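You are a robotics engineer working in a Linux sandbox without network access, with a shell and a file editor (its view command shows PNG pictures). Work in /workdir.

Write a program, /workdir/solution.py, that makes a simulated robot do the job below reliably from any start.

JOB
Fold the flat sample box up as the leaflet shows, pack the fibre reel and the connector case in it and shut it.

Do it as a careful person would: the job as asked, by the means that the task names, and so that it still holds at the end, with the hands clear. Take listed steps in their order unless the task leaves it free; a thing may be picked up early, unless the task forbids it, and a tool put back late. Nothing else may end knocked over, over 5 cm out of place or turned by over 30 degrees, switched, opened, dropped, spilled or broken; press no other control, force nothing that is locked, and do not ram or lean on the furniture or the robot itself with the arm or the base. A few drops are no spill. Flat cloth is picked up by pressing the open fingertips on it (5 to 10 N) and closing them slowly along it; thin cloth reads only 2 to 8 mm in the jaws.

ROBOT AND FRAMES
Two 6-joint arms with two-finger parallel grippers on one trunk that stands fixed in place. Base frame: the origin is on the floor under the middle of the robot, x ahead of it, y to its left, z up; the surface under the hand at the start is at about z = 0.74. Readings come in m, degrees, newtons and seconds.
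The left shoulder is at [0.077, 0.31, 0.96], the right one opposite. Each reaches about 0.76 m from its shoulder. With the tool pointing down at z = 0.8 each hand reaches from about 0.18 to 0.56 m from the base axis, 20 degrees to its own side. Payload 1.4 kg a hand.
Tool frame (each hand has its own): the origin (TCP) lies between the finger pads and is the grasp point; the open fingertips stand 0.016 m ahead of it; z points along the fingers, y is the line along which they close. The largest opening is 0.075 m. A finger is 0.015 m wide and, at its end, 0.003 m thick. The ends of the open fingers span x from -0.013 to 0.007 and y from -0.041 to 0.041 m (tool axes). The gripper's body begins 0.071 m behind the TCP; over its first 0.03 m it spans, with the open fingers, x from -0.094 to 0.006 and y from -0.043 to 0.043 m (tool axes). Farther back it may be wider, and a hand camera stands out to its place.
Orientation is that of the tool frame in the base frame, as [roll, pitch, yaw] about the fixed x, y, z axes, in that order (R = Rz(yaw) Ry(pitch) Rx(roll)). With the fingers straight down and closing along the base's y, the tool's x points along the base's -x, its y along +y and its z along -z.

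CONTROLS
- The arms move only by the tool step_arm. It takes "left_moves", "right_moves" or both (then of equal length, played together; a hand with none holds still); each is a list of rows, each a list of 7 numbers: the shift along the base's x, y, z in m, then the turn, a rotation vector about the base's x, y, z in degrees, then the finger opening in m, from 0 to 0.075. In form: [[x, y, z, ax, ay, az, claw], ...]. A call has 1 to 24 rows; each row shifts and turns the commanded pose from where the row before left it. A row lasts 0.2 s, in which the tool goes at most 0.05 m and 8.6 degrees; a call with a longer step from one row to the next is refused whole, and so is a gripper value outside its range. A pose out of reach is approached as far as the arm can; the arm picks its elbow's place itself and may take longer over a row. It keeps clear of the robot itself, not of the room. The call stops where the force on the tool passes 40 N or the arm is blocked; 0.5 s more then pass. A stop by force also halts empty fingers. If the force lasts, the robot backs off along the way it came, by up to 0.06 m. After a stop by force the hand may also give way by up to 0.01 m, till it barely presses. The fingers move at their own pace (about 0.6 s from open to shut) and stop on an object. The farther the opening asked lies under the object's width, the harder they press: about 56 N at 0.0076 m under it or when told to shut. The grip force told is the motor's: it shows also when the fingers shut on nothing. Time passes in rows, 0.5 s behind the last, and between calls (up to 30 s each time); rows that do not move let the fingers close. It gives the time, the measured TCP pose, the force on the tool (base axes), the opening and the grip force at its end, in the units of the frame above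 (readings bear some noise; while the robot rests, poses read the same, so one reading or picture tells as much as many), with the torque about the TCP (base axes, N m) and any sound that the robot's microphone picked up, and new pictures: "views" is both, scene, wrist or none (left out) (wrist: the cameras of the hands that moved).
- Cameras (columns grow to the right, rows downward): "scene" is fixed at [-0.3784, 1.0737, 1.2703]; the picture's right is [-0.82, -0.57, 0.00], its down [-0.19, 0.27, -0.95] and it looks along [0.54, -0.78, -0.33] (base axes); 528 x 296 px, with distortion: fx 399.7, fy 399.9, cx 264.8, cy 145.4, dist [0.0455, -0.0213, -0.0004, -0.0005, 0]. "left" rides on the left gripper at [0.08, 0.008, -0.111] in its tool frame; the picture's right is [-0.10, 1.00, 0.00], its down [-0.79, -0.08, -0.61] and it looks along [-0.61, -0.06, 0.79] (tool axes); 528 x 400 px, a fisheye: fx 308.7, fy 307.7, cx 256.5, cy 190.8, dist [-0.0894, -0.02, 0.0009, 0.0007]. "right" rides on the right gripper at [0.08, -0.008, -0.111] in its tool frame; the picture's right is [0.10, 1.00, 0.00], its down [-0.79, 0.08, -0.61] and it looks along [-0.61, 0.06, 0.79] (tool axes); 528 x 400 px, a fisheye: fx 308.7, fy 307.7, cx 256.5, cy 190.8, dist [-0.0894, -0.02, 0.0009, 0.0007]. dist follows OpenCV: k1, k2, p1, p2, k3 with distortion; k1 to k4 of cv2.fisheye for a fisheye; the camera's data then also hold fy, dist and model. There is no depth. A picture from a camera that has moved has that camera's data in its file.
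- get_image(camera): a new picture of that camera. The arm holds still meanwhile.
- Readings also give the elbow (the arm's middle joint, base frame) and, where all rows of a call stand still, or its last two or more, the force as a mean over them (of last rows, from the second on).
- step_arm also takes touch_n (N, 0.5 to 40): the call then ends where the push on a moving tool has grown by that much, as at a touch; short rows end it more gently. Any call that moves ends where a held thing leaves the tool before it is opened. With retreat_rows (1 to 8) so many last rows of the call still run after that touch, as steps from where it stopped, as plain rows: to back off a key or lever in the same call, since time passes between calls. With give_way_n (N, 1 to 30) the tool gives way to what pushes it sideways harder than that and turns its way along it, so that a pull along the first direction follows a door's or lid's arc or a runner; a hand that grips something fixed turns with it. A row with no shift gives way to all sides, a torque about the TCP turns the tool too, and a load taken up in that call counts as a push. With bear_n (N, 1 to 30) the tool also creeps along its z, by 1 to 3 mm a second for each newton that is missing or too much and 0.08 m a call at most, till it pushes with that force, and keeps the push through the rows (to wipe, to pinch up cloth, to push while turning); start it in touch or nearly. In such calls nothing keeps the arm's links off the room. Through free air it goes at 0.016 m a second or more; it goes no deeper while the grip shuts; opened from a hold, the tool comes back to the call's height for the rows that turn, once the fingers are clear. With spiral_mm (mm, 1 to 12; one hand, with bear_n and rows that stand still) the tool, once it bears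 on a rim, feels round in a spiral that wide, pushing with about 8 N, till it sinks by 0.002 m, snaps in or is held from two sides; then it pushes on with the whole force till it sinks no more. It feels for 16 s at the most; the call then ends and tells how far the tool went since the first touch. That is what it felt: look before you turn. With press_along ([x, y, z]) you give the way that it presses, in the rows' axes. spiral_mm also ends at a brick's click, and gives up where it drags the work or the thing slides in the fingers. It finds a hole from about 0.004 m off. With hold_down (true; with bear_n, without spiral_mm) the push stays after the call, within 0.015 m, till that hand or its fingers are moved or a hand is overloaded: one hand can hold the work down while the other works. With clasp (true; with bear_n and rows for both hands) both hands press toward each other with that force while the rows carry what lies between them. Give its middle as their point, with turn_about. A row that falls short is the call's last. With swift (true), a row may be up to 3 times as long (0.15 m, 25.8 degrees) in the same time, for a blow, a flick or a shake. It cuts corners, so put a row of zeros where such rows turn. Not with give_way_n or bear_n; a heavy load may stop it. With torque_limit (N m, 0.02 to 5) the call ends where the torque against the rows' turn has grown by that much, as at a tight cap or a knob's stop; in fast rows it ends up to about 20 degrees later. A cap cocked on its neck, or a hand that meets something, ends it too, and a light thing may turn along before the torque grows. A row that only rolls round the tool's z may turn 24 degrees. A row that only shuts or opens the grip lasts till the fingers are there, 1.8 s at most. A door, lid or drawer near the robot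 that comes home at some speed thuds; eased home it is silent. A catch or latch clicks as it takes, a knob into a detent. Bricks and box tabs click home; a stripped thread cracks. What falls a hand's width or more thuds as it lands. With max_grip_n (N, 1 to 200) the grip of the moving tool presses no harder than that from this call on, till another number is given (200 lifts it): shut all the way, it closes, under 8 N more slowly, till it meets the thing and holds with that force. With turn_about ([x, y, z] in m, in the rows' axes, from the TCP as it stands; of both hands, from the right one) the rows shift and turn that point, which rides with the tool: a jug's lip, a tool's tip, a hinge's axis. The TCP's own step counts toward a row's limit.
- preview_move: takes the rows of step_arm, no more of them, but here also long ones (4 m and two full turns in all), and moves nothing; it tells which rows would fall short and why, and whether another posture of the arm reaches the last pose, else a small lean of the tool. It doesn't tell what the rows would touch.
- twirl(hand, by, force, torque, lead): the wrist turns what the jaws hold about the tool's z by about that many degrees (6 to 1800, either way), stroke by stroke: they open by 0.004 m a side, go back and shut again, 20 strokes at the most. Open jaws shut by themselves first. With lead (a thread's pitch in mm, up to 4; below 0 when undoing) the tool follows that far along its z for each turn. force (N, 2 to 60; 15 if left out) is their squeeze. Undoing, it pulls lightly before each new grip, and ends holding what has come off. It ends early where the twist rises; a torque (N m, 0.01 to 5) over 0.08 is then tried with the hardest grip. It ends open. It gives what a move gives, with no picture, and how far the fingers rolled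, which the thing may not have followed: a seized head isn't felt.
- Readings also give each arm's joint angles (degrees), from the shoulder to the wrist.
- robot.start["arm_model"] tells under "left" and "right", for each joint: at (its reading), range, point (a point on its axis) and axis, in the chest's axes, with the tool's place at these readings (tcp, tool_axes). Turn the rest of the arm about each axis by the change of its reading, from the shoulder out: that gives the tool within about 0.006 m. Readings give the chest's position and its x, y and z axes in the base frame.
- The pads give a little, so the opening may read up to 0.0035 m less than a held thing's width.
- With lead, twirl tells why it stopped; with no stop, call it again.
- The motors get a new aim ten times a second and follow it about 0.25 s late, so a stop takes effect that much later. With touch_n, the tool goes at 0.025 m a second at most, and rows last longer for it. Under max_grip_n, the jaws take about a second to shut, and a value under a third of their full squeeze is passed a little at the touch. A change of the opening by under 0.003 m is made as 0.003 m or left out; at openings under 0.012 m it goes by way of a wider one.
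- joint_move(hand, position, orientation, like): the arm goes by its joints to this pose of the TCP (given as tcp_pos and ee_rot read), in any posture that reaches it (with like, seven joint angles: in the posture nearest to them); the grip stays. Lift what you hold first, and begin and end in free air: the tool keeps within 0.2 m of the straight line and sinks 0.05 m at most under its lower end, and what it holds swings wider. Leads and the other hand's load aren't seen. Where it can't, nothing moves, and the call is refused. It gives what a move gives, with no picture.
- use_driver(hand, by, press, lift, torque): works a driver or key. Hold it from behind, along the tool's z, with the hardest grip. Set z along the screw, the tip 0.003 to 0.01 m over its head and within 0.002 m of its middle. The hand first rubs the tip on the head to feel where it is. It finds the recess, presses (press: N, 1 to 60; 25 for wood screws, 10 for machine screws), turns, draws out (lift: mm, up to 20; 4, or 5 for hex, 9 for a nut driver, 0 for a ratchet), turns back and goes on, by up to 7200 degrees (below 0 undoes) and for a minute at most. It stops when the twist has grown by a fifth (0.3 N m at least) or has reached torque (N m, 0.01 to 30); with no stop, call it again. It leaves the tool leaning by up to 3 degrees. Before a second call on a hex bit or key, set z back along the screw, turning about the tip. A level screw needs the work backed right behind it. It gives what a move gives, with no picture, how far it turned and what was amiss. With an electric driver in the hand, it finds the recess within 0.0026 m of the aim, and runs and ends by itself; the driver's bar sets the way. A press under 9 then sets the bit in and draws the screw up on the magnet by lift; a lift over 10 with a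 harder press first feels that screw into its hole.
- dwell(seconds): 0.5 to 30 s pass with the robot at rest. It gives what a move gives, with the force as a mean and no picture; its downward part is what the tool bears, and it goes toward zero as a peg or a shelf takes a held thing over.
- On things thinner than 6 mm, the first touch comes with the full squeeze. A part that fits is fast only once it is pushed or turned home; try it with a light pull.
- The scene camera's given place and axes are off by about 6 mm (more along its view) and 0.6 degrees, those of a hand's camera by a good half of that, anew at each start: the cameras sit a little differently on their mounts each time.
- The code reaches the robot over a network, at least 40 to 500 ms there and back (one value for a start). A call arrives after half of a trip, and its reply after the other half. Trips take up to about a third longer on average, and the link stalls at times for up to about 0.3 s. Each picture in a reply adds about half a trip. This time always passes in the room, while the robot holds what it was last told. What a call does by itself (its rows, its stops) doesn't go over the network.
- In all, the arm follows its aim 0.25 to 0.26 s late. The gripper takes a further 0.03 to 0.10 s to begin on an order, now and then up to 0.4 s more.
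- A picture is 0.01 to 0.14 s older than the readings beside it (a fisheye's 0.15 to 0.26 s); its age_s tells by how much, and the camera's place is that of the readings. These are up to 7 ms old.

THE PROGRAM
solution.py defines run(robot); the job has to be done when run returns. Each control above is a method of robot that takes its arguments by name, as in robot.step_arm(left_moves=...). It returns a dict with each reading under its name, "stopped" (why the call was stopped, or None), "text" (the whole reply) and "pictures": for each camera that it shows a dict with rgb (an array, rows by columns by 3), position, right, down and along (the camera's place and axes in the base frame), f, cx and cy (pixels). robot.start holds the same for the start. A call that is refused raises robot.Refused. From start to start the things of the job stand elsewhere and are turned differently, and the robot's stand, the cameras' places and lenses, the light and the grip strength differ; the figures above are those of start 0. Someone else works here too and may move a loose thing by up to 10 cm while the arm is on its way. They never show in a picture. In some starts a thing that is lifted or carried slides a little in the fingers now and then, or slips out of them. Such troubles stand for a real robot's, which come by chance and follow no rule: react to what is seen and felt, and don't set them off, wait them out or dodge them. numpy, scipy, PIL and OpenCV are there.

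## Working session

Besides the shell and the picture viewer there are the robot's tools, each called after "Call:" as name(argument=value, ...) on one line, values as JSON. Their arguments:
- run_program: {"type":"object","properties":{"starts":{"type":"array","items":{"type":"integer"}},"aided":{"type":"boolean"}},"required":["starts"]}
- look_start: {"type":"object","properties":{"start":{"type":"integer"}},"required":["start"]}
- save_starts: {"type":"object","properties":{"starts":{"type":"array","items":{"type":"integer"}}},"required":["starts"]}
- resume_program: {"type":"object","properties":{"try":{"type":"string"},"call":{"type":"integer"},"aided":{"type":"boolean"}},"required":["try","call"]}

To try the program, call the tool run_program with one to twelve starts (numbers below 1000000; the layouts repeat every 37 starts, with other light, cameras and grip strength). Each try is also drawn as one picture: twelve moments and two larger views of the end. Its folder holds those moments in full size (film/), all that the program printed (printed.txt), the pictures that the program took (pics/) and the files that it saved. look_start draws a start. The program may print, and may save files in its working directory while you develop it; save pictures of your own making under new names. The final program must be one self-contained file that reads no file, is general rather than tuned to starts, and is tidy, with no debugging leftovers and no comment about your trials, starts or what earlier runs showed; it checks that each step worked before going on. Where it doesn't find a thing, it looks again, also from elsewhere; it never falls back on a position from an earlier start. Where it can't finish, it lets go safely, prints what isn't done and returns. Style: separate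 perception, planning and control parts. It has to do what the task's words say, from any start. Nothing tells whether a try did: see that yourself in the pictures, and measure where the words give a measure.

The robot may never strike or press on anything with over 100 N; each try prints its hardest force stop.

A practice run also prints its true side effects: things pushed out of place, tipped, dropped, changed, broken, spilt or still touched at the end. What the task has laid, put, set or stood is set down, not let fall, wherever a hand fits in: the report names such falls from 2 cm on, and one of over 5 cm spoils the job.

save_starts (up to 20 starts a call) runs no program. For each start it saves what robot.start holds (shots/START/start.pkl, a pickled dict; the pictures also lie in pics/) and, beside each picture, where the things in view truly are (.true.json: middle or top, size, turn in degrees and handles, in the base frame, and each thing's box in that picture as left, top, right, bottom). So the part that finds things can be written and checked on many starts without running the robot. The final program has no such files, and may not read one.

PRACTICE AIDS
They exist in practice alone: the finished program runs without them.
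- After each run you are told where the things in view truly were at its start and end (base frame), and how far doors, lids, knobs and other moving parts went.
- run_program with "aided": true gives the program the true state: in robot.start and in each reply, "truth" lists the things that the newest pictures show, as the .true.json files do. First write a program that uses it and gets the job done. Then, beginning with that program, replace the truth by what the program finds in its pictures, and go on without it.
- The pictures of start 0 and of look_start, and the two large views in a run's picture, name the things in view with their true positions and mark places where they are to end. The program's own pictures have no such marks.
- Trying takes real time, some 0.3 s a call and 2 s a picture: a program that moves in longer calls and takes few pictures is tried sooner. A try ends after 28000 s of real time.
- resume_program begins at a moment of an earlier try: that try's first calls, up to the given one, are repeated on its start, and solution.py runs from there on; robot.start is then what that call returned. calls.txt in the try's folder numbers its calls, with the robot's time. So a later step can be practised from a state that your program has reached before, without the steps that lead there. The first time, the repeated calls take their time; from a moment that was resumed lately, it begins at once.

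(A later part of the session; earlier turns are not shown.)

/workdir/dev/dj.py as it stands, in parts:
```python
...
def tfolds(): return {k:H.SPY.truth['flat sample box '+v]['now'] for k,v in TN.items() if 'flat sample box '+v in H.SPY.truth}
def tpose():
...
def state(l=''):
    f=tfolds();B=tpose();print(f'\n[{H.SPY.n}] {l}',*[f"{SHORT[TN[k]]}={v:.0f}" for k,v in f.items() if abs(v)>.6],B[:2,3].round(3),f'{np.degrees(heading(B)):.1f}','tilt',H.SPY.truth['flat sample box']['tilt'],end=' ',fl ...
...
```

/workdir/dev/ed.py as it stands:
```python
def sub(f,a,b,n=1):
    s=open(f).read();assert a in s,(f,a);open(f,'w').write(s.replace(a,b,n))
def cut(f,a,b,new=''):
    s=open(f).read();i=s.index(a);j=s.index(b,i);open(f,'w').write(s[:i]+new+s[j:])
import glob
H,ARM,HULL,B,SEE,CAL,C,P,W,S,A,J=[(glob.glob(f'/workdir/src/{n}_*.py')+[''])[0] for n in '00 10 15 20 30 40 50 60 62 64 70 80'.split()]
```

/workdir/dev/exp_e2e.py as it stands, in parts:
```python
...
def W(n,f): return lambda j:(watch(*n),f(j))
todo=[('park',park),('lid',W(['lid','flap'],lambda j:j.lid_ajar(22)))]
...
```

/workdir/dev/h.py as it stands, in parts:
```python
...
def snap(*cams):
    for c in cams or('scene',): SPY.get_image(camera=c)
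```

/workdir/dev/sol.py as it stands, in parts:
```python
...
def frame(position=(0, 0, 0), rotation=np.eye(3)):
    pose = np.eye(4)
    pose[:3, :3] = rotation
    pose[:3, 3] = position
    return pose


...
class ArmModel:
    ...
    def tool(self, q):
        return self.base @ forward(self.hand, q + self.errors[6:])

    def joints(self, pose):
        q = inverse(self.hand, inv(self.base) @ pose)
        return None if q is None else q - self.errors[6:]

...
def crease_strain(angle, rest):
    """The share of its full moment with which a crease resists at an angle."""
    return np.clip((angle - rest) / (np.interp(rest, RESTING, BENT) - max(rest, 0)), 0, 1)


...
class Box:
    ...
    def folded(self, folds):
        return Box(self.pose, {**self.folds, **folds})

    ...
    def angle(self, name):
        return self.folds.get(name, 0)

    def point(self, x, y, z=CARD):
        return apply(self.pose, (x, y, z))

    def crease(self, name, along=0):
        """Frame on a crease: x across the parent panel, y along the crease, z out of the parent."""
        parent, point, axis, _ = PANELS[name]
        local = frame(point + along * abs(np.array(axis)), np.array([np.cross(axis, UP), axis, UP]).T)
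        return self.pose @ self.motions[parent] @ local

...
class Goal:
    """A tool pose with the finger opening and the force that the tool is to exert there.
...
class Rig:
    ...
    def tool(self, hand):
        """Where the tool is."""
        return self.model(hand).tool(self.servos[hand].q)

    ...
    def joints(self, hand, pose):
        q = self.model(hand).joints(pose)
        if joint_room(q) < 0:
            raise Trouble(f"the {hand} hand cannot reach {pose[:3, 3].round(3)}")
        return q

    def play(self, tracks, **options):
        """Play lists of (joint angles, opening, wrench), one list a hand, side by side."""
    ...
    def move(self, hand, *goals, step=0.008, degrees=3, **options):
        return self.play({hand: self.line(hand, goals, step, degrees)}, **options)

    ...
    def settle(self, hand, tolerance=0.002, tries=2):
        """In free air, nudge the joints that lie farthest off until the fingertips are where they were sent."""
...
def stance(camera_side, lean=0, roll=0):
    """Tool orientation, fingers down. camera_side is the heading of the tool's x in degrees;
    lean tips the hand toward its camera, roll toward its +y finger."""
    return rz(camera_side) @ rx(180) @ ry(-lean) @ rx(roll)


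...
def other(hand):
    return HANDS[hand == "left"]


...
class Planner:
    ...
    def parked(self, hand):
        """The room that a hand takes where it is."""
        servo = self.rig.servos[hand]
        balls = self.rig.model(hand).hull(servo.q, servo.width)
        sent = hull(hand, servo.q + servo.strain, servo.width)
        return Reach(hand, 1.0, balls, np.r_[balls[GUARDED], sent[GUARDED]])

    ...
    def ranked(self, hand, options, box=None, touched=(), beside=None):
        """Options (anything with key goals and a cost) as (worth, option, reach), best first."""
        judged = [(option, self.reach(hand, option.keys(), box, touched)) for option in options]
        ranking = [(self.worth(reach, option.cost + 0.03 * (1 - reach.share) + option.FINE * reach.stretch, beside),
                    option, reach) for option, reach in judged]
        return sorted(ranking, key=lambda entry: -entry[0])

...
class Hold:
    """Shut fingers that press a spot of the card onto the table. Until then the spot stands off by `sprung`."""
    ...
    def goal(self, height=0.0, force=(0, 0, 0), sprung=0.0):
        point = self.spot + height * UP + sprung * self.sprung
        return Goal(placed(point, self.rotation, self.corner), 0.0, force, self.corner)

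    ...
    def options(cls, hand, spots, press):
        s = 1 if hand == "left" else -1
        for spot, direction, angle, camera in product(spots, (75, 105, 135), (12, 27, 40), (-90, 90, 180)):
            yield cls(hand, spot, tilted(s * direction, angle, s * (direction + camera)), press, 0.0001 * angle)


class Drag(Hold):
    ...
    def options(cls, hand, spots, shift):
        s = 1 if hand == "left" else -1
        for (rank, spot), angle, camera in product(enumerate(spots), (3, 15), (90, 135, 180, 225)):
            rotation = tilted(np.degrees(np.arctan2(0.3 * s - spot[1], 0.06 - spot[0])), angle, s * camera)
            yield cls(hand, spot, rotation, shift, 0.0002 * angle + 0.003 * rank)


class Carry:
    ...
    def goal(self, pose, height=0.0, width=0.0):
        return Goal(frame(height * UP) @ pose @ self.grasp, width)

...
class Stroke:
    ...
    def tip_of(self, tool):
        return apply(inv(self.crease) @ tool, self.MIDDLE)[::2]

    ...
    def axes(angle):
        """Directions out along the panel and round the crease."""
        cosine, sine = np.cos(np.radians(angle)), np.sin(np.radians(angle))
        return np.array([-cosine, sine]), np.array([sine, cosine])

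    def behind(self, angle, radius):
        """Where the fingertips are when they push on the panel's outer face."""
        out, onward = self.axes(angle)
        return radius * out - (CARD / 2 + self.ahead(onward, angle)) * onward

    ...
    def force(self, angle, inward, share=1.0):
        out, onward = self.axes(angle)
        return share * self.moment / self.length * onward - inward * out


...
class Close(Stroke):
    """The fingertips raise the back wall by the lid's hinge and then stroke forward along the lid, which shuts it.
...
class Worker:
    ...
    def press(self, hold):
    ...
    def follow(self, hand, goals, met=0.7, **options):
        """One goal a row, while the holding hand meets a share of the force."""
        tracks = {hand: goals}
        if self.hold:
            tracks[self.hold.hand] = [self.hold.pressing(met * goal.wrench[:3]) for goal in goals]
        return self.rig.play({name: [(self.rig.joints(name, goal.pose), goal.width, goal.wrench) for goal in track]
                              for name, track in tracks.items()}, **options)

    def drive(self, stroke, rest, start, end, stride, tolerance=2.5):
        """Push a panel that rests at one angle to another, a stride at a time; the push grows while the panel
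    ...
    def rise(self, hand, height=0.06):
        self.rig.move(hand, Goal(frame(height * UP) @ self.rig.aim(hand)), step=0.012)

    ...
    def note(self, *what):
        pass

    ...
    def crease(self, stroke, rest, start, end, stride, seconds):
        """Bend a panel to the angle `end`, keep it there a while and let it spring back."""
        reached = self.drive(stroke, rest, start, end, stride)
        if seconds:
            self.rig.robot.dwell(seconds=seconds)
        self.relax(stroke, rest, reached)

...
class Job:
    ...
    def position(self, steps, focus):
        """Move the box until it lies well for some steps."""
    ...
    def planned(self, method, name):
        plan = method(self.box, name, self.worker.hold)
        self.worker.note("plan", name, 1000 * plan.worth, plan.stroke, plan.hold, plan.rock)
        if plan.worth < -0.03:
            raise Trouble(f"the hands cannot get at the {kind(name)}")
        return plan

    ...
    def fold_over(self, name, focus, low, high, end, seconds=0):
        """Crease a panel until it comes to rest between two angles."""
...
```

Call:
resume_program(try="076_start1", call=498, aided=true)

```text
start 1: the program ran to its end; ended at 1247 s after 25 calls; force stops 0; side effects: sample box lid is still touched; sample box flap is still touched; picture: runs/078_start1/film.png
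truly, at the start (base frame, m): flat sample box middle [0.434, 0.067, 0.741], turned -3.0 degrees; fibre reel middle [0.481, -0.137, 0.753], turned -35.0 degrees; flat sample box inside top [0.435, 0.068, 0.743], turned -3.0 degrees; connector case middle [0.465, -0.249, 0.752], turned 51.0 degrees; flat sample box left side middle [0.326, 0.072, 0.741], turned to 0.0 degrees (shut 90.0, open 0.0); flat sample box left back ear middle [0.332, 0.17, 0.741], turned to 0.0 degrees (shut 90.0, open 0.0); flat sample box back wall middle [0.44, 0.165, 0.741], turned to -0.0 degrees (shut 90.0, open 0.0); flat sample box left front ear middle [0.321, -0.028, 0.741], turned to -0.0 degrees (shut 90.0, open 0.0); flat sample box left lid wing middle [0.347, 0.266, 0.741], turned to 0.0 degrees (shut 90.0, open 0.0); flat sample box front wall middle [0.429, -0.032, 0.741], turned to -0.0 degrees (shut 90.0, open 0.0); flat sample box lid middle [0.445, 0.258, 0.741], turned to 0.0 degrees (shut 90.0, open 0.0); flat sample box wall top middle [0.428, -0.056, 0.741], turned to -0.0 degrees (shut 90.0, open 0.0); flat sample box inner wall middle [0.427, -0.081, 0.741], turned to 0.0 degrees (shut 90.0, open 0.0); flat sample box right side middle [0.542, 0.061, 0.741], turned to 0.0 degrees (shut 90.0, open 0.0); flat sample box right back ear middle [0.547, 0.158, 0.741], turned to 0.0 degrees (shut 90.0, open 0.0); flat sample box lid flap middle [0.449, 0.346, 0.741], turned to 0.0 degrees (shut 90.0, open 0.0)
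truly, at the end (base frame, m): flat sample box middle [0.396, -0.022, 0.741], turned 1.0 degrees; fibre reel middle [0.34, -0.428, 0.753], turned 0.0 degrees; flat sample box inside top [0.396, -0.02, 0.743], turned 1.0 degrees; connector case middle [0.282, -0.385, 0.752], turned 0.0 degrees; flat sample box wall top middle [0.398, -0.096, 0.785], turned to 81.5 degrees (shut 90.0, open 0.0); flat sample box left back ear middle [0.334, 0.05, 0.762], turned to 90.0 degrees (shut 90.0, open 0.0); flat sample box inner wall middle [0.398, -0.092, 0.764], turned to 97.4 degrees (shut 90.0, open 0.0); flat sample box front wall middle [0.398, -0.099, 0.763], turned to 89.4 degrees (shut 90.0, open 0.0); flat sample box back wall middle [0.395, 0.054, 0.763], turned to 90.6 degrees (shut 90.0, open 0.0); flat sample box lid flap middle [0.397, -0.085, 0.836], turned to 74.7 degrees (shut 90.0, open 0.0); flat sample box lid middle [0.396, -0.01, 0.817], turned to 62.5 degrees (shut 90.0, open 0.0); flat sample box left lid wing middle [0.316, -0.021, 0.804], turned to 96.6 degrees (shut 90.0, open 0.0); flat sample box left side middle [0.31, -0.023, 0.763], turned to 91.3 degrees (shut 90.0, open 0.0); leaflet middle [0.743, 0.08, 0.873], turned -106.0 degrees
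truly, parts that move: flat sample box left side turns from 90 (shut) to 0 (open) degrees: 0 at the start, 0 to 91.4 on the way, 91.3 at the end; flat sample box left back ear turns from 90 (shut) to 0 (open) degrees: 0 at the start, 0 to 90.1 on the way, 90 at the end; flat sample box back wall turns from 90 (shut) to 0 (open) degrees: -0 at the start, -0 to 90.6 on the way, 90.6 at the end; flat sample box left front ear turns from 90 (shut) to 0 (open) degrees: -0 at the start, -0 to -0 on the way, -0 at the end; flat sample box left lid wing turns from 90 (shut) to 0 (open) degrees: 0 at the start, 0 to 96.6 on the way, 96.6 at the end; flat sample box front wall turns from 90 (shut) to 0 (open) degrees: -0 at the start, -0 to 90.6 on the way, 89.4 at the end; flat sample box lid turns from 90 (shut) to 0 (open) degrees: 0 at the start, 0 to 62.5 on the way, 62.5 at the end; flat sample box wall top turns from 90 (shut) to 0 (open) degrees: -0 at the start, -0 to 81.5 on the way, 81.5 at the end
resumed 076_start1/ck_placed.pkl

plan back 17 Close:l(-90,45,0)@[0.34 0.07] Hold:r@[ 0.34 -0.09]z[-0.1  0.4] None | 0.011
52,61,4,10=60+32+70 | 76,86,5,7=82+40+70 | 91,98,4,4=91+50+70 | rad 0.016490104102080114 [0.0117 0.0116]
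[13.   9.8]=91+59+70 | [13.5  8.8]=91+62+70 | 
[510] left fr=89 rim=82 in=97 bk=91 lid=59 flap=70 sL=91 feL=90 beL=90 wL=97 sR=89 feR=90 beR=90 wR=97 [ 0.396 -0.021] 1.0 tilt 0 [0.0224 0.0097]
0.015

[513] ready fr=89 rim=82 in=97 bk=91 lid=59 flap=70 sL=91 feL=90 beL=90 wL=97 sR=89 feR=90 beR=90 wR=97 [ 0.396 -0.021] 1.1 tilt 0 150,80,[ 2.1 -1. ],[23.3  9.3]=91+60+79 | [ 0.396 -0.022] [-0.1676  0.0833]
153,92,[ 0.7 -1.9],[23.4  9.2]=91+62+96 | [ 0.396 -0.022] [-0.2256  0.2328]
156,101,[-2.2 -0.5],[23.2  9.2]=91+62+108 | [ 0.396 -0.022] [-0.0517  0.2763]
162,101,[-5.3  0.7],[23.3  8.9]=91+62+106 | [ 0.396 -0.022] [0.3713 0.2203]
166,101,[-6.6  2.3],[23.6  8.8]=91+62+96 | [ 0.396 -0.022] [0.9029 0.0382]
170,101,[-6.8  3.3],[23.7  8.8]=91+62+83 | [ 0.396 -0.022] [ 1.443  -0.2278]
172,101,[-6.3  1.1],[23.9  8.9]=91+62+75 | [ 0.396 -0.022] [ 1.9443 -0.3145]

CK shut call 523
```

```bash
cd /workdir
cat > dev/exp_shut.py <<'E'
from exp_e2e import *
class Guide(Stroke):
    RAD=.019
    def rotation(s,a): return ry(s.tilt)@stance(s.camera,s.lean)
    def at(s,lid,flap,share=1.,rest=45,off=0,wall=88):
        hinge=WALL*s.axes(wall)[0]+Close.LID*s.axes(lid)[0]
        out,on=s.axes(lid+flap);tip=hinge+s.behind(lid+flap,s.RAD)-off*on
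        M=share*s.moment*crease_strain(flap,rest)
        return s.goal(tip,M/s.RAD*on)
    def keys(s): return [s.at(150,70,0,off=.02),s.at(158,90),s.at(170,103)]
class Push(Stroke):
    R=.05
    def rotation(s,a): return ry(-np.interp(a,(95,165),(s.tilt,14)))@stance(s.camera,s.lean)
    def wall(s,t): return np.interp(t,(s.t0,145,160),(s.w0,88,90))
    def pushing(s,t,share=1.,more=0,fwd=0):
        w=s.wall(t);out,on=s.axes(t);F=share*s.moment/(s.R+WALL*np.cos(np.radians(t-w)))
        return s.goal(WALL*s.axes(w)[0]+s.behind(t,s.R),(F+more)*on+(.15*F+fwd)*out,t)
def shut(j):
    w,rig=j.worker,j.rig
    plan=j.planned(j.tactics.shut_lid,'back');C=plan.stroke
    A=Push(C.hand,C.crease,.085,C.moment*.85,C.camera,C.tilt,C.lean);A.w0=j.box.angle('back');A.t0=A.w0+j.box.angle('lid');ha=A.hand;A.STEER=150
    hb=other(A.hand)
    hold=j.planner.ranked(hb,[h for h in Hold.options(hb,[j.box.point(0,-.0745,.046)],9) if h.cost>.0035],j.box,FRONT_PARTS)[0];w.press(hold[1])
    g=A.pushing(A.t0,0);fw=A.crease[:3,0]
    w.go(ha,Goal(frame(.03*UP-.04*fw)@g.pose,0.));rig.move(ha,Goal(frame(-.012*fw)@g.pose));rig.settle(ha);rig.move(ha,g,step=.004)
    t=w.drive(A,A.t0,A.t0,145,22)
    tip=lambda:A.tip_of(rig.tool(ha))
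    w.follow(ha,[A.pushing(146,.85,0,-.3)]*2);p0=tip();w.note('close',1000*(p0-A.tip_of(A.pushing(146).pose)))
    h=w.hold;w.hold=None;rig.move(hb,h.goal(),h.goal(.004),step=.004);T=rig.aim(hb)
    rig.move(hb,Goal(frame(.04*fw+.01*UP)@T),Goal(frame(.05*fw+.09*UP)@T),step=.012);state('left');print(1000*(tip()-p0))
    cr=j.off@tpose()@inv(j.box.pose)@A.crease;A.crease=cr
    raised=j.box.folded({'back':90,'lid':65})
    G=j.planner.ranked(hb,[Guide(hb,cr,0,CREASE_MOMENT*.157*.85,c,t,l,.0002*abs(l)) for c in(90,-90) for t in(40,30) for l in(0,15,-15)],raised,['flap','lid']+FRONT_PARTS,j.planner.parked(A.hand))[0][1]
    j.planner.box=raised;f0=tfolds();fl=f0['flap'];w.busy=A.hand
    off=tip()-A.tip_of(A.pushing(f0['back']+f0['lid']).pose);print('off',off)
    l0=f0['back']+f0['lid']
    w.go(hb,G.at(l0,fl,0,off=.03));rig.move(hb,G.at(l0,fl,0,off=.01));rig.settle(hb);state('ready')
    rig.move(hb,G.at(l0,fl,0),step=.004)
    more=[0.]
    def both(path):
        gs=[G.at(l,f,rest=fl) for l,f in path]
        As=[A.pushing(l,.85,more[0],.25*abs(g.force@fw)) for g,(l,f) in zip(gs,path)]
        for g in As: g.pose=frame(off[0]*fw)@g.pose
        rig.play({h:[(rig.joints(h,g.pose),0.,g.wrench) for g in t] for h,t in((hb,gs),(A.hand,As))})
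        miss=G.tip_of(rig.tool(hb))-G.tip_of(gs[-1].pose);f=tfolds();lag=path[-1][0]-f['back']-f['lid'];more[0]+=np.clip(.35*lag,-1,1.5)
        w.note('close',*path[-1],1000*miss,1000*(tip()-A.tip_of(As[-1].pose)),10*more[0]);print(tpose()[:2,3])
    P=[(l0,fl),(152,85),(155,100),(159,102),(163,102),(167,102),(171,102),(172,102)]
    for p,q in zip(P,P[1:]): both(list(np.linspace(p,q,4)[1:]))
    snap('scene',hb)
    if tfolds()['flap']<88 or tfolds()['lid']<77: return
    rig.move(hb,G.at(171,87,0,rest=fl),G.goal((.175,.07)),step=.004);w.note('close')
    for l,m in((175,2),(179,4),(181,7),(182,10)):
        g=A.pushing(l,.85,m+more[0]);g.pose=frame(off[0]*fw)@g.pose;rig.move(ha,g,step=.003);w.note('close',l,1000*(tip()-A.tip_of(g.pose)))
    rig.move(ha,Goal(g.pose),Goal(frame(.012*UP)@g.pose),step=.003);w.note('close');w.rise(A.hand,.05);w.note('close')
    rig.robot.dwell(seconds=10);snap('scene',hb);state('end')
D=dict(todo);i=list(D).index('foldflap')
def place(j): j.position([(j.tactics.shut_lid,'back')],(0,.03))
todo2=todo[:i]+[('foldflap2',W(['flap','lid'],lambda j:j.fold_over('flap',(0,.24),55,75,133,0))),('raise2',D['raise']),('placed',place),('shut',W(['back','lid','flap'],shut))]
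E
```

```text
(no output)
```

Call:
resume_program(try="076_start1", call=498, aided=true)

```text
start 1: the program ran to its end; ended at 1247 s after 25 calls; force stops 0; side effects: sample box lid is still touched; sample box flap is still touched; picture: runs/079_start1/film.png
truly, at the start (base frame, m): flat sample box middle [0.434, 0.067, 0.741], turned -3.0 degrees; fibre reel middle [0.481, -0.137, 0.753], turned -35.0 degrees; flat sample box inside top [0.435, 0.068, 0.743], turned -3.0 degrees; connector case middle [0.465, -0.249, 0.752], turned 51.0 degrees; flat sample box left side middle [0.326, 0.072, 0.741], turned to 0.0 degrees (shut 90.0, open 0.0); flat sample box left back ear middle [0.332, 0.17, 0.741], turned to 0.0 degrees (shut 90.0, open 0.0); flat sample box back wall middle [0.44, 0.165, 0.741], turned to -0.0 degrees (shut 90.0, open 0.0); flat sample box left front ear middle [0.321, -0.028, 0.741], turned to -0.0 degrees (shut 90.0, open 0.0); flat sample box left lid wing middle [0.347, 0.266, 0.741], turned to 0.0 degrees (shut 90.0, open 0.0); flat sample box front wall middle [0.429, -0.032, 0.741], turned to -0.0 degrees (shut 90.0, open 0.0); flat sample box lid middle [0.445, 0.258, 0.741], turned to 0.0 degrees (shut 90.0, open 0.0); flat sample box wall top middle [0.428, -0.056, 0.741], turned to -0.0 degrees (shut 90.0, open 0.0); flat sample box inner wall middle [0.427, -0.081, 0.741], turned to 0.0 degrees (shut 90.0, open 0.0); flat sample box right side middle [0.542, 0.061, 0.741], turned to 0.0 degrees (shut 90.0, open 0.0); flat sample box right back ear middle [0.547, 0.158, 0.741], turned to 0.0 degrees (shut 90.0, open 0.0); flat sample box lid flap middle [0.449, 0.346, 0.741], turned to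 0.0 degrees (shut 90.0, open 0.0)
truly, at the end (base frame, m): flat sample box middle [0.397, -0.004, 0.741], turned -1.0 degrees; fibre reel middle [0.34, -0.428, 0.753], turned 0.0 degrees; connector case middle [0.282, -0.385, 0.752], turned 0.0 degrees; flat sample box lid middle [0.397, 0.006, 0.799], turned to 82.2 degrees (shut 90.0, open 0.0); flat sample box lid flap middle [0.396, -0.073, 0.8], turned to 69.0 degrees (shut 90.0, open 0.0); flat sample box wall top middle [0.395, -0.077, 0.785], turned to 81.5 degrees (shut 90.0, open 0.0); flat sample box left lid wing middle [0.317, 0.001, 0.784], turned to 96.5 degrees (shut 90.0, open 0.0); flat sample box inner wall middle [0.396, -0.074, 0.764], turned to 97.4 degrees (shut 90.0, open 0.0); flat sample box front wall middle [0.395, -0.081, 0.763], turned to 89.3 degrees (shut 90.0, open 0.0); flat sample box left side middle [0.311, -0.002, 0.763], turned to 91.3 degrees (shut 90.0, open 0.0); flat sample box left back ear middle [0.336, 0.071, 0.762], turned to 89.3 degrees (shut 90.0, open 0.0); flat sample box back wall middle [0.398, 0.074, 0.763], turned to 85.7 degrees (shut 90.0, open 0.0); leaflet middle [0.743, 0.08, 0.873], turned -106.0 degrees
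truly, parts that move: flat sample box left side turns from 90 (shut) to 0 (open) degrees: 0 at the start, 0 to 91.4 on the way, 91.3 at the end; flat sample box left back ear turns from 90 (shut) to 0 (open) degrees: 0 at the start, 0 to 90 on the way, 89.3 at the end; flat sample box back wall turns from 90 (shut) to 0 (open) degrees: -0 at the start, -0 to 90.6 on the way, 85.7 at the end; flat sample box left front ear turns from 90 (shut) to 0 (open) degrees: -0 at the start, -0 to -0 on the way, -0 at the end; flat sample box left lid wing turns from 90 (shut) to 0 (open) degrees: 0 at the start, 0 to 96.6 on the way, 96.5 at the end; flat sample box front wall turns from 90 (shut) to 0 (open) degrees: -0 at the start, -0 to 90.6 on the way, 89.3 at the end; flat sample box lid turns from 90 (shut) to 0 (open) degrees: 0 at the start, 0 to 82.2 on the way, 82.2 at the end; flat sample box wall top turns from 90 (shut) to 0 (open) degrees: -0 at the start, -0 to 81.5 on the way, 81.5 at the end
resumed 076_start1/ck_placed.pkl

plan back 17 Close:l(-90,45,0)@[0.34 0.07] Hold:r@[ 0.34 -0.09]z[-0.1  0.4] None | 91,93,3,10=54+37+70 | 115,119,6,7=70+46+70 | 141,145,3,4=84+62+70 | [10.6 -2. ]=91+62+70 | 
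[511] left fr=89 rim=82 in=97 bk=90 lid=61 flap=70 sL=91 feL=90 beL=90 wL=97 sR=89 feR=90 beR=90 wR=97 [ 0.393 -0.014] 0.0 tilt 0 [-0.1885 -0.0734]
off [0.0069 0.0023]

[513] ready fr=89 rim=82 in=97 bk=90 lid=61 flap=70 sL=91 feL=90 beL=90 wL=97 sR=89 feR=90 beR=90 wR=97 [ 0.393 -0.015] 0.1 tilt 0 152,85,[ 7.3 -5. ],[ 5.6 -2.8],-10=90+68+72 | [ 0.393 -0.018]
155,100,[ 3.  -3.4],[ 5.8 -0.5],-20=87+74+75 | [ 0.394 -0.013]
159,102,[-0.5914 -1.0509],[10.   2.3],-30=87+77+75 | [ 0.395 -0.009]
163,102,[-5.6  2.9],[11.5  4.8],-40=87+80+75 | [ 0.396 -0.006]
167,102,[-8.8 11.5],[11.2  8.1],-39=86+81+73 | [ 0.396 -0.005]
171,102,[-10.1  21.6],[10.5 10.7],-25=86+81+73 | [ 0.396 -0.005]
172,102,[-10.1  21.9],[10.4 10.1],-10=86+82+69 | [ 0.397 -0.004]

CK shut call 523
```

```bash
cd /workdir/dev; python3 - <<'E'
from ed import *
f='exp_shut.py'
sub(f,"""        return s.goal(tip,M/s.RAD*on)""","""        u=WALL*s.axes(wall)[0]-tip;u/=norm(u)
        return s.goal(tip,M/s.RAD*u/(u@on))""")
sub(f,"RAD=.019","RAD=.021")
sub(f,"G.at(l,f,rest=fl) for","G.at(l,f,rest=fl-6) for")
sub(f,"P=[(l0,fl),(152,85),(155,100),","P=[(l0,fl),(l0,85),(153,100),")
E
```

```text
(no output)
```

Call:
resume_program(try="076_start1", call=498, aided=true)

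```text
start 1: the program ran to its end; ended at 1247 s after 24 calls; force stops 0; side effects: sample box lid is still touched; sample box flap is still touched; picture: runs/080_start1/film.png
truly, at the start (base frame, m): flat sample box middle [0.434, 0.067, 0.741], turned -3.0 degrees; fibre reel middle [0.481, -0.137, 0.753], turned -35.0 degrees; flat sample box inside top [0.435, 0.068, 0.743], turned -3.0 degrees; connector case middle [0.465, -0.249, 0.752], turned 51.0 degrees; flat sample box left side middle [0.326, 0.072, 0.741], turned to 0.0 degrees (shut 90.0, open 0.0); flat sample box left back ear middle [0.332, 0.17, 0.741], turned to 0.0 degrees (shut 90.0, open 0.0); flat sample box back wall middle [0.44, 0.165, 0.741], turned to -0.0 degrees (shut 90.0, open 0.0); flat sample box left front ear middle [0.321, -0.028, 0.741], turned to -0.0 degrees (shut 90.0, open 0.0); flat sample box left lid wing middle [0.347, 0.266, 0.741], turned to 0.0 degrees (shut 90.0, open 0.0); flat sample box front wall middle [0.429, -0.032, 0.741], turned to -0.0 degrees (shut 90.0, open 0.0); flat sample box lid middle [0.445, 0.258, 0.741], turned to 0.0 degrees (shut 90.0, open 0.0); flat sample box wall top middle [0.428, -0.056, 0.741], turned to -0.0 degrees (shut 90.0, open 0.0); flat sample box inner wall middle [0.427, -0.081, 0.741], turned to 0.0 degrees (shut 90.0, open 0.0); flat sample box right side middle [0.542, 0.061, 0.741], turned to 0.0 degrees (shut 90.0, open 0.0); flat sample box right back ear middle [0.547, 0.158, 0.741], turned to 0.0 degrees (shut 90.0, open 0.0); flat sample box lid flap middle [0.449, 0.346, 0.741], turned to 0.0 degrees (shut 90.0, open 0.0)
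truly, at the end (base frame, m): flat sample box middle [0.394, -0.003, 0.741], turned -2.0 degrees; fibre reel middle [0.34, -0.428, 0.753], turned 0.0 degrees; connector case middle [0.282, -0.385, 0.752], turned 0.0 degrees; flat sample box lid middle [0.395, 0.007, 0.801], turned to 81.1 degrees (shut 90.0, open 0.0); flat sample box lid flap middle [0.391, -0.071, 0.802], turned to 73.5 degrees (shut 90.0, open 0.0); flat sample box wall top middle [0.391, -0.077, 0.785], turned to 81.5 degrees (shut 90.0, open 0.0); flat sample box left lid wing middle [0.314, 0.004, 0.786], turned to 96.6 degrees (shut 90.0, open 0.0); flat sample box inner wall middle [0.391, -0.073, 0.764], turned to 97.4 degrees (shut 90.0, open 0.0); flat sample box front wall middle [0.391, -0.08, 0.763], turned to 89.3 degrees (shut 90.0, open 0.0); flat sample box left side middle [0.308, 0.001, 0.763], turned to 91.3 degrees (shut 90.0, open 0.0); flat sample box left back ear middle [0.336, 0.073, 0.762], turned to 89.3 degrees (shut 90.0, open 0.0); flat sample box back wall middle [0.397, 0.075, 0.763], turned to 85.6 degrees (shut 90.0, open 0.0); leaflet middle [0.743, 0.08, 0.873], turned -106.0 degrees
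truly, parts that move: flat sample box left side turns from 90 (shut) to 0 (open) degrees: 0 at the start, 0 to 91.4 on the way, 91.3 at the end; flat sample box left back ear turns from 90 (shut) to 0 (open) degrees: 0 at the start, 0 to 90 on the way, 89.3 at the end; flat sample box back wall turns from 90 (shut) to 0 (open) degrees: -0 at the start, -0 to 90.6 on the way, 85.6 at the end; flat sample box left front ear turns from 90 (shut) to 0 (open) degrees: -0 at the start, -0 to -0 on the way, -0 at the end; flat sample box left lid wing turns from 90 (shut) to 0 (open) degrees: 0 at the start, 0 to 96.6 on the way, 96.6 at the end; flat sample box front wall turns from 90 (shut) to 0 (open) degrees: -0 at the start, -0 to 90.6 on the way, 89.3 at the end; flat sample box lid turns from 90 (shut) to 0 (open) degrees: 0 at the start, 0 to 81.1 on the way, 81.1 at the end; flat sample box wall top turns from 90 (shut) to 0 (open) degrees: -0 at the start, -0 to 81.5 on the way, 81.5 at the end
resumed 076_start1/ck_placed.pkl

plan back 17 Close:l(-90,45,0)@[0.34 0.07] Hold:r@[ 0.34 -0.09]z[-0.1  0.4] None | 91,94,3,10=54+37+70 | 116,120,3,7=71+47+70 | 142,146,4,4=89+56+70 | [ 8.2 -2.6]=91+61+70 | 
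[510] left fr=89 rim=82 in=97 bk=91 lid=60 flap=70 sL=91 feL=90 beL=90 wL=97 sR=89 feR=90 beR=90 wR=97 [ 0.393 -0.014] 0.0 tilt 0 [0.7649 0.5281]
off [0.0059 0.0017]

[512] ready fr=89 rim=82 in=97 bk=91 lid=60 flap=70 sL=91 feL=90 beL=90 wL=97 sR=89 feR=90 beR=90 wR=97 [ 0.393 -0.015] 0.0 tilt 0 151,85,[ 4.5 -4.9],[ 3.5 -1. ],-10=91+64+87 | [ 0.393 -0.016]
153,100,[ 0.1 -2.2],[6.9 0.8],-20=90+69+88 | [ 0.393 -0.01 ]
159,102,[-2.2  1.2],[10.7  3.2],-30=90+73+82 | [ 0.393 -0.007]
163,102,[-6.8  5.1],[13.6  5.5],-40=90+76+80 | [ 0.394 -0.004]
167,102,[-10.7  13.8],[11.   8.4],-39=86+81+74 | [ 0.394 -0.003]
171,102,[-12.1  23.4],[10.7 11.4],-24=86+81+74 | [ 0.394 -0.003]
172,102,[-12.5  25.8],[10.2 11.4],-9=86+81+74 | [ 0.394 -0.003]

CK shut call 522
```

```bash
cd /workdir/dev; python3 - <<'E'
from ed import *
f='exp_shut.py'
cut(f,"    cr=j.off@tpose()","D=dict(todo)","""    for l,m in((153,0),(160,.5),(166,1.5),(167,4),(167,6)):
        g=A.pushing(l,.85,m,-.3);rig.move(ha,g,step=.003);w.note('close',l,1000*(tip()-A.tip_of(g.pose)))
    cr=j.off@tpose()@inv(j.box.pose)@A.crease;print(tpose()[:2,3])
    raised=j.box.folded({'back':90,'lid':76})
    G=j.planner.ranked(hb,[Guide(hb,cr,0,CREASE_MOMENT*.157*.85,c,t,l,.0002*abs(l)) for c in(90,-90) for t in(40,30) for l in(0,15,-15)],raised,['flap','lid']+FRONT_PARTS,j.planner.parked(A.hand))[0][1]
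    j.planner.box=raised;w.busy=A.hand
    w.go(hb,G.goal((.185,.085)));rig.move(hb,G.goal((.163,.058)));rig.settle(hb);state('ready');snap(hb)
    for x,f in((.152,0),(.147,2),(.143,4),(.14,6),(.138,7)):
        g=G.goal((x,.057),(-f,0));rig.move(hb,g,step=.003);w.note('close',1000*G.tip_of(rig.tool(hb)),1000*tip());print(tpose()[:2,3])
        if tfolds()['lid']>80: break
    rig.move(hb,G.goal((.148,.057)),G.goal((.175,.075)),step=.004);w.note('close')
    for l,m in((175,3),(180,6),(182,10)):
        g=A.pushing(l,.85,m);rig.move(ha,g,step=.003);w.note('close',l,1000*(tip()-A.tip_of(g.pose)))
    rig.robot.dwell(seconds=5)
    rig.move(ha,Goal(g.pose),Goal(frame(.012*UP)@g.pose),step=.003);w.note('close');w.rise(A.hand,.05);w.note('close')
    rig.robot.dwell(seconds=5);snap('scene',hb);state('end')
""")
sub(f,"55,75,133,0","55,75,152,0")
E
```

```text
(no output)
```

Call:
resume_program(try="066_start1", call=455, aided=true)

```text
start 1: the program ran to its end; ended at 1273 s after 76 calls; force stops 0; side effects: sample box lid is still touched; picture: runs/081_start1/film.png
truly, at the start (base frame, m): flat sample box middle [0.434, 0.067, 0.741], turned -3.0 degrees; fibre reel middle [0.481, -0.137, 0.753], turned -35.0 degrees; flat sample box inside top [0.435, 0.068, 0.743], turned -3.0 degrees; connector case middle [0.465, -0.249, 0.752], turned 51.0 degrees; flat sample box left side middle [0.326, 0.072, 0.741], turned to 0.0 degrees (shut 90.0, open 0.0); flat sample box left back ear middle [0.332, 0.17, 0.741], turned to 0.0 degrees (shut 90.0, open 0.0); flat sample box back wall middle [0.44, 0.165, 0.741], turned to -0.0 degrees (shut 90.0, open 0.0); flat sample box left front ear middle [0.321, -0.028, 0.741], turned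 to -0.0 degrees (shut 90.0, open 0.0); flat sample box left lid wing middle [0.347, 0.266, 0.741], turned to 0.0 degrees (shut 90.0, open 0.0); flat sample box front wall middle [0.429, -0.032, 0.741], turned to -0.0 degrees (shut 90.0, open 0.0); flat sample box lid middle [0.445, 0.258, 0.741], turned to 0.0 degrees (shut 90.0, open 0.0); flat sample box wall top middle [0.428, -0.056, 0.741], turned to -0.0 degrees (shut 90.0, open 0.0); flat sample box inner wall middle [0.427, -0.081, 0.741], turned to 0.0 degrees (shut 90.0, open 0.0); flat sample box right side middle [0.542, 0.061, 0.741], turned to 0.0 degrees (shut 90.0, open 0.0); flat sample box right back ear middle [0.547, 0.158, 0.741], turned to 0.0 degrees (shut 90.0, open 0.0); flat sample box lid flap middle [0.449, 0.346, 0.741], turned to 0.0 degrees (shut 90.0, open 0.0)
truly, at the end (base frame, m): flat sample box middle [0.394, -0.051, 0.741], turned 5.0 degrees; fibre reel middle [0.34, -0.428, 0.753], turned 0.0 degrees; flat sample box inside top [0.394, -0.049, 0.743], turned 5.0 degrees; connector case middle [0.282, -0.385, 0.752], turned 0.0 degrees; flat sample box lid middle [0.389, 0.009, 0.841], turned to 59.1 degrees (shut 90.0, open 0.0); flat sample box left lid wing middle [0.31, -0.013, 0.835], turned to 96.6 degrees (shut 90.0, open 0.0); flat sample box wall top middle [0.4, -0.124, 0.785], turned to 80.7 degrees (shut 90.0, open 0.0); flat sample box inner wall middle [0.399, -0.12, 0.764], turned to 98.2 degrees (shut 90.0, open 0.0); flat sample box lid flap middle [0.393, -0.043, 0.909], turned to 35.8 degrees (shut 90.0, open 0.0); flat sample box front wall middle [0.4, -0.127, 0.763], turned to 89.4 degrees (shut 90.0, open 0.0); flat sample box left back ear middle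 [0.326, 0.018, 0.763], turned to 87.9 degrees (shut 90.0, open 0.0); flat sample box left side middle [0.308, -0.058, 0.763], turned to 90.6 degrees (shut 90.0, open 0.0); flat sample box back wall middle [0.387, 0.036, 0.761], turned to 61.6 degrees (shut 90.0, open 0.0); flat sample box right lid wing middle [0.47, 0.001, 0.835], turned to 95.3 degrees (shut 90.0, open 0.0); flat sample box right back ear middle [0.45, 0.028, 0.763], turned to 87.0 degrees (shut 90.0, open 0.0); flat sample box right side middle [0.48, -0.044, 0.763], turned to 88.9 degrees (shut 90.0, open 0.0)
truly, parts that move: flat sample box left side turns from 90 (shut) to 0 (open) degrees: 0 at the start, 0 to 91.6 on the way, 90.6 at the end; flat sample box left back ear turns from 90 (shut) to 0 (open) degrees: 0 at the start, 0 to 90.1 on the way, 87.9 at the end; flat sample box back wall turns from 90 (shut) to 0 (open) degrees: -0 at the start, -1.4 to 90.6 on the way, 61.6 at the end; flat sample box left front ear turns from 90 (shut) to 0 (open) degrees: -0 at the start, -0 to -0 on the way, -0 at the end; flat sample box left lid wing turns from 90 (shut) to 0 (open) degrees: 0 at the start, 0 to 96.7 on the way, 96.6 at the end; flat sample box front wall turns from 90 (shut) to 0 (open) degrees: -0 at the start, -0 to 90.6 on the way, 89.4 at the end; flat sample box lid turns from 90 (shut) to 0 (open) degrees: 0 at the start, 0 to 87.5 on the way, 59.1 at the end; flat sample box wall top turns from 90 (shut) to 0 (open) degrees: -0 at the start, -0 to 80.7 on the way, 80.7 at the end
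resumed 066_start1/ck_ajarflap.pkl

position 18 None | 
plan flap 16 Sweep:l(-90,33,0)@[0.44 0.08] Hold:r@[0.4  0.01]z[0.1 0.1] None | 55,63,3,10=58+16 | 80,92,3,9=87+16 | 109,113,4,7=111+16 | 130,136,3,6=135+16 | 152,153,4,5=152+16 | 
[470] obs fr=89 rim=80 in=99 bk=-1 lid=16 flap=79 sL=92 feL=90 beL=84 wL=97 sR=89 feR=90 beR=81 wR=97 [ 0.446 -0.185] -2.2 tilt 15 
CK foldflap2 call 470

position 5 None | 
plan back 3 Close:l(-90,45,0)@[ 0.4 -0.1] Hold:r@[ 0.4  -0.19]z[0.1 0.4] None | [4.4 5.8]=12+60 | [0.8 2.8]=7+64 | 24,43,0,10=36+50 | 58,71,10,7=58+50 | 86,96,20,4=71+60 | 
[487] obs fr=89 rim=81 in=98 bk=31 lid=32 flap=79 sL=91 feL=90 beL=86 wL=97 sR=89 feR=90 beR=82 wR=95 [ 0.447 -0.185] -1.8 tilt 0 
CK raise2 call 487

position 15 Carry:r->[ 0.38 -0.01],0 | 
[498] obs fr=89 rim=81 in=98 bk=28 lid=32 flap=79 sL=91 feL=90 beL=86 wL=97 sR=89 feR=90 beR=82 wR=95 [ 0.392 -0.015] -1.1 tilt 0 
CK placed call 498

plan back 17 Close:l(-90,45,0)@[0.34 0.07] Hold:r@[ 0.34 -0.09]z[-0.1  0.4] None | 82,85,1,10=44+40+79 | 107,111,2,7=62+47+79 | 133,137,4,4=78+58+79 | 145,150,6,3=87+62+79 | [ 9.4 -1. ]=90+62+79 | 
[512] left fr=89 rim=81 in=98 bk=90 lid=62 flap=79 sL=91 feL=90 beL=90 wL=97 sR=89 feR=90 beR=90 wR=95 [ 0.391 -0.014] -1.1 tilt 0 [0.0278 0.0851]
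153,[ 9.  -1.5]=91+67+79 | 160,[ 8.6 -3.9]=91+76+77 | 166,[7.  0.6]=91+77+76 | 167,[6.8 1. ]=91+77+76 | 167,[6.6 0.5]=91+77+75 | [ 0.391 -0.015]

[519] ready fr=89 rim=81 in=98 bk=91 lid=84 flap=49 sL=91 feL=90 beL=90 wL=97 sR=89 feR=90 beR=90 wR=95 [ 0.391 -0.015] -1.1 tilt 0 [150.7  58. ],[56.9 50. ]=91+84+48 | [ 0.391 -0.015]
=91+84+46 | 175,[ 7.7 -1.3]=91+86+36 | 180,[7.6 0.7]=91+87+19 | 182,[7.4 1.1]=91+88+12 | =89+81+35 | =62+59+36 | 
[531] end fr=89 rim=81 in=98 bk=62 lid=59 flap=36 sL=91 feL=90 beL=88 wL=97 sR=89 feR=90 beR=87 wR=95 [ 0.394 -0.051] 4.6 tilt 0 
CK shut call 531
```

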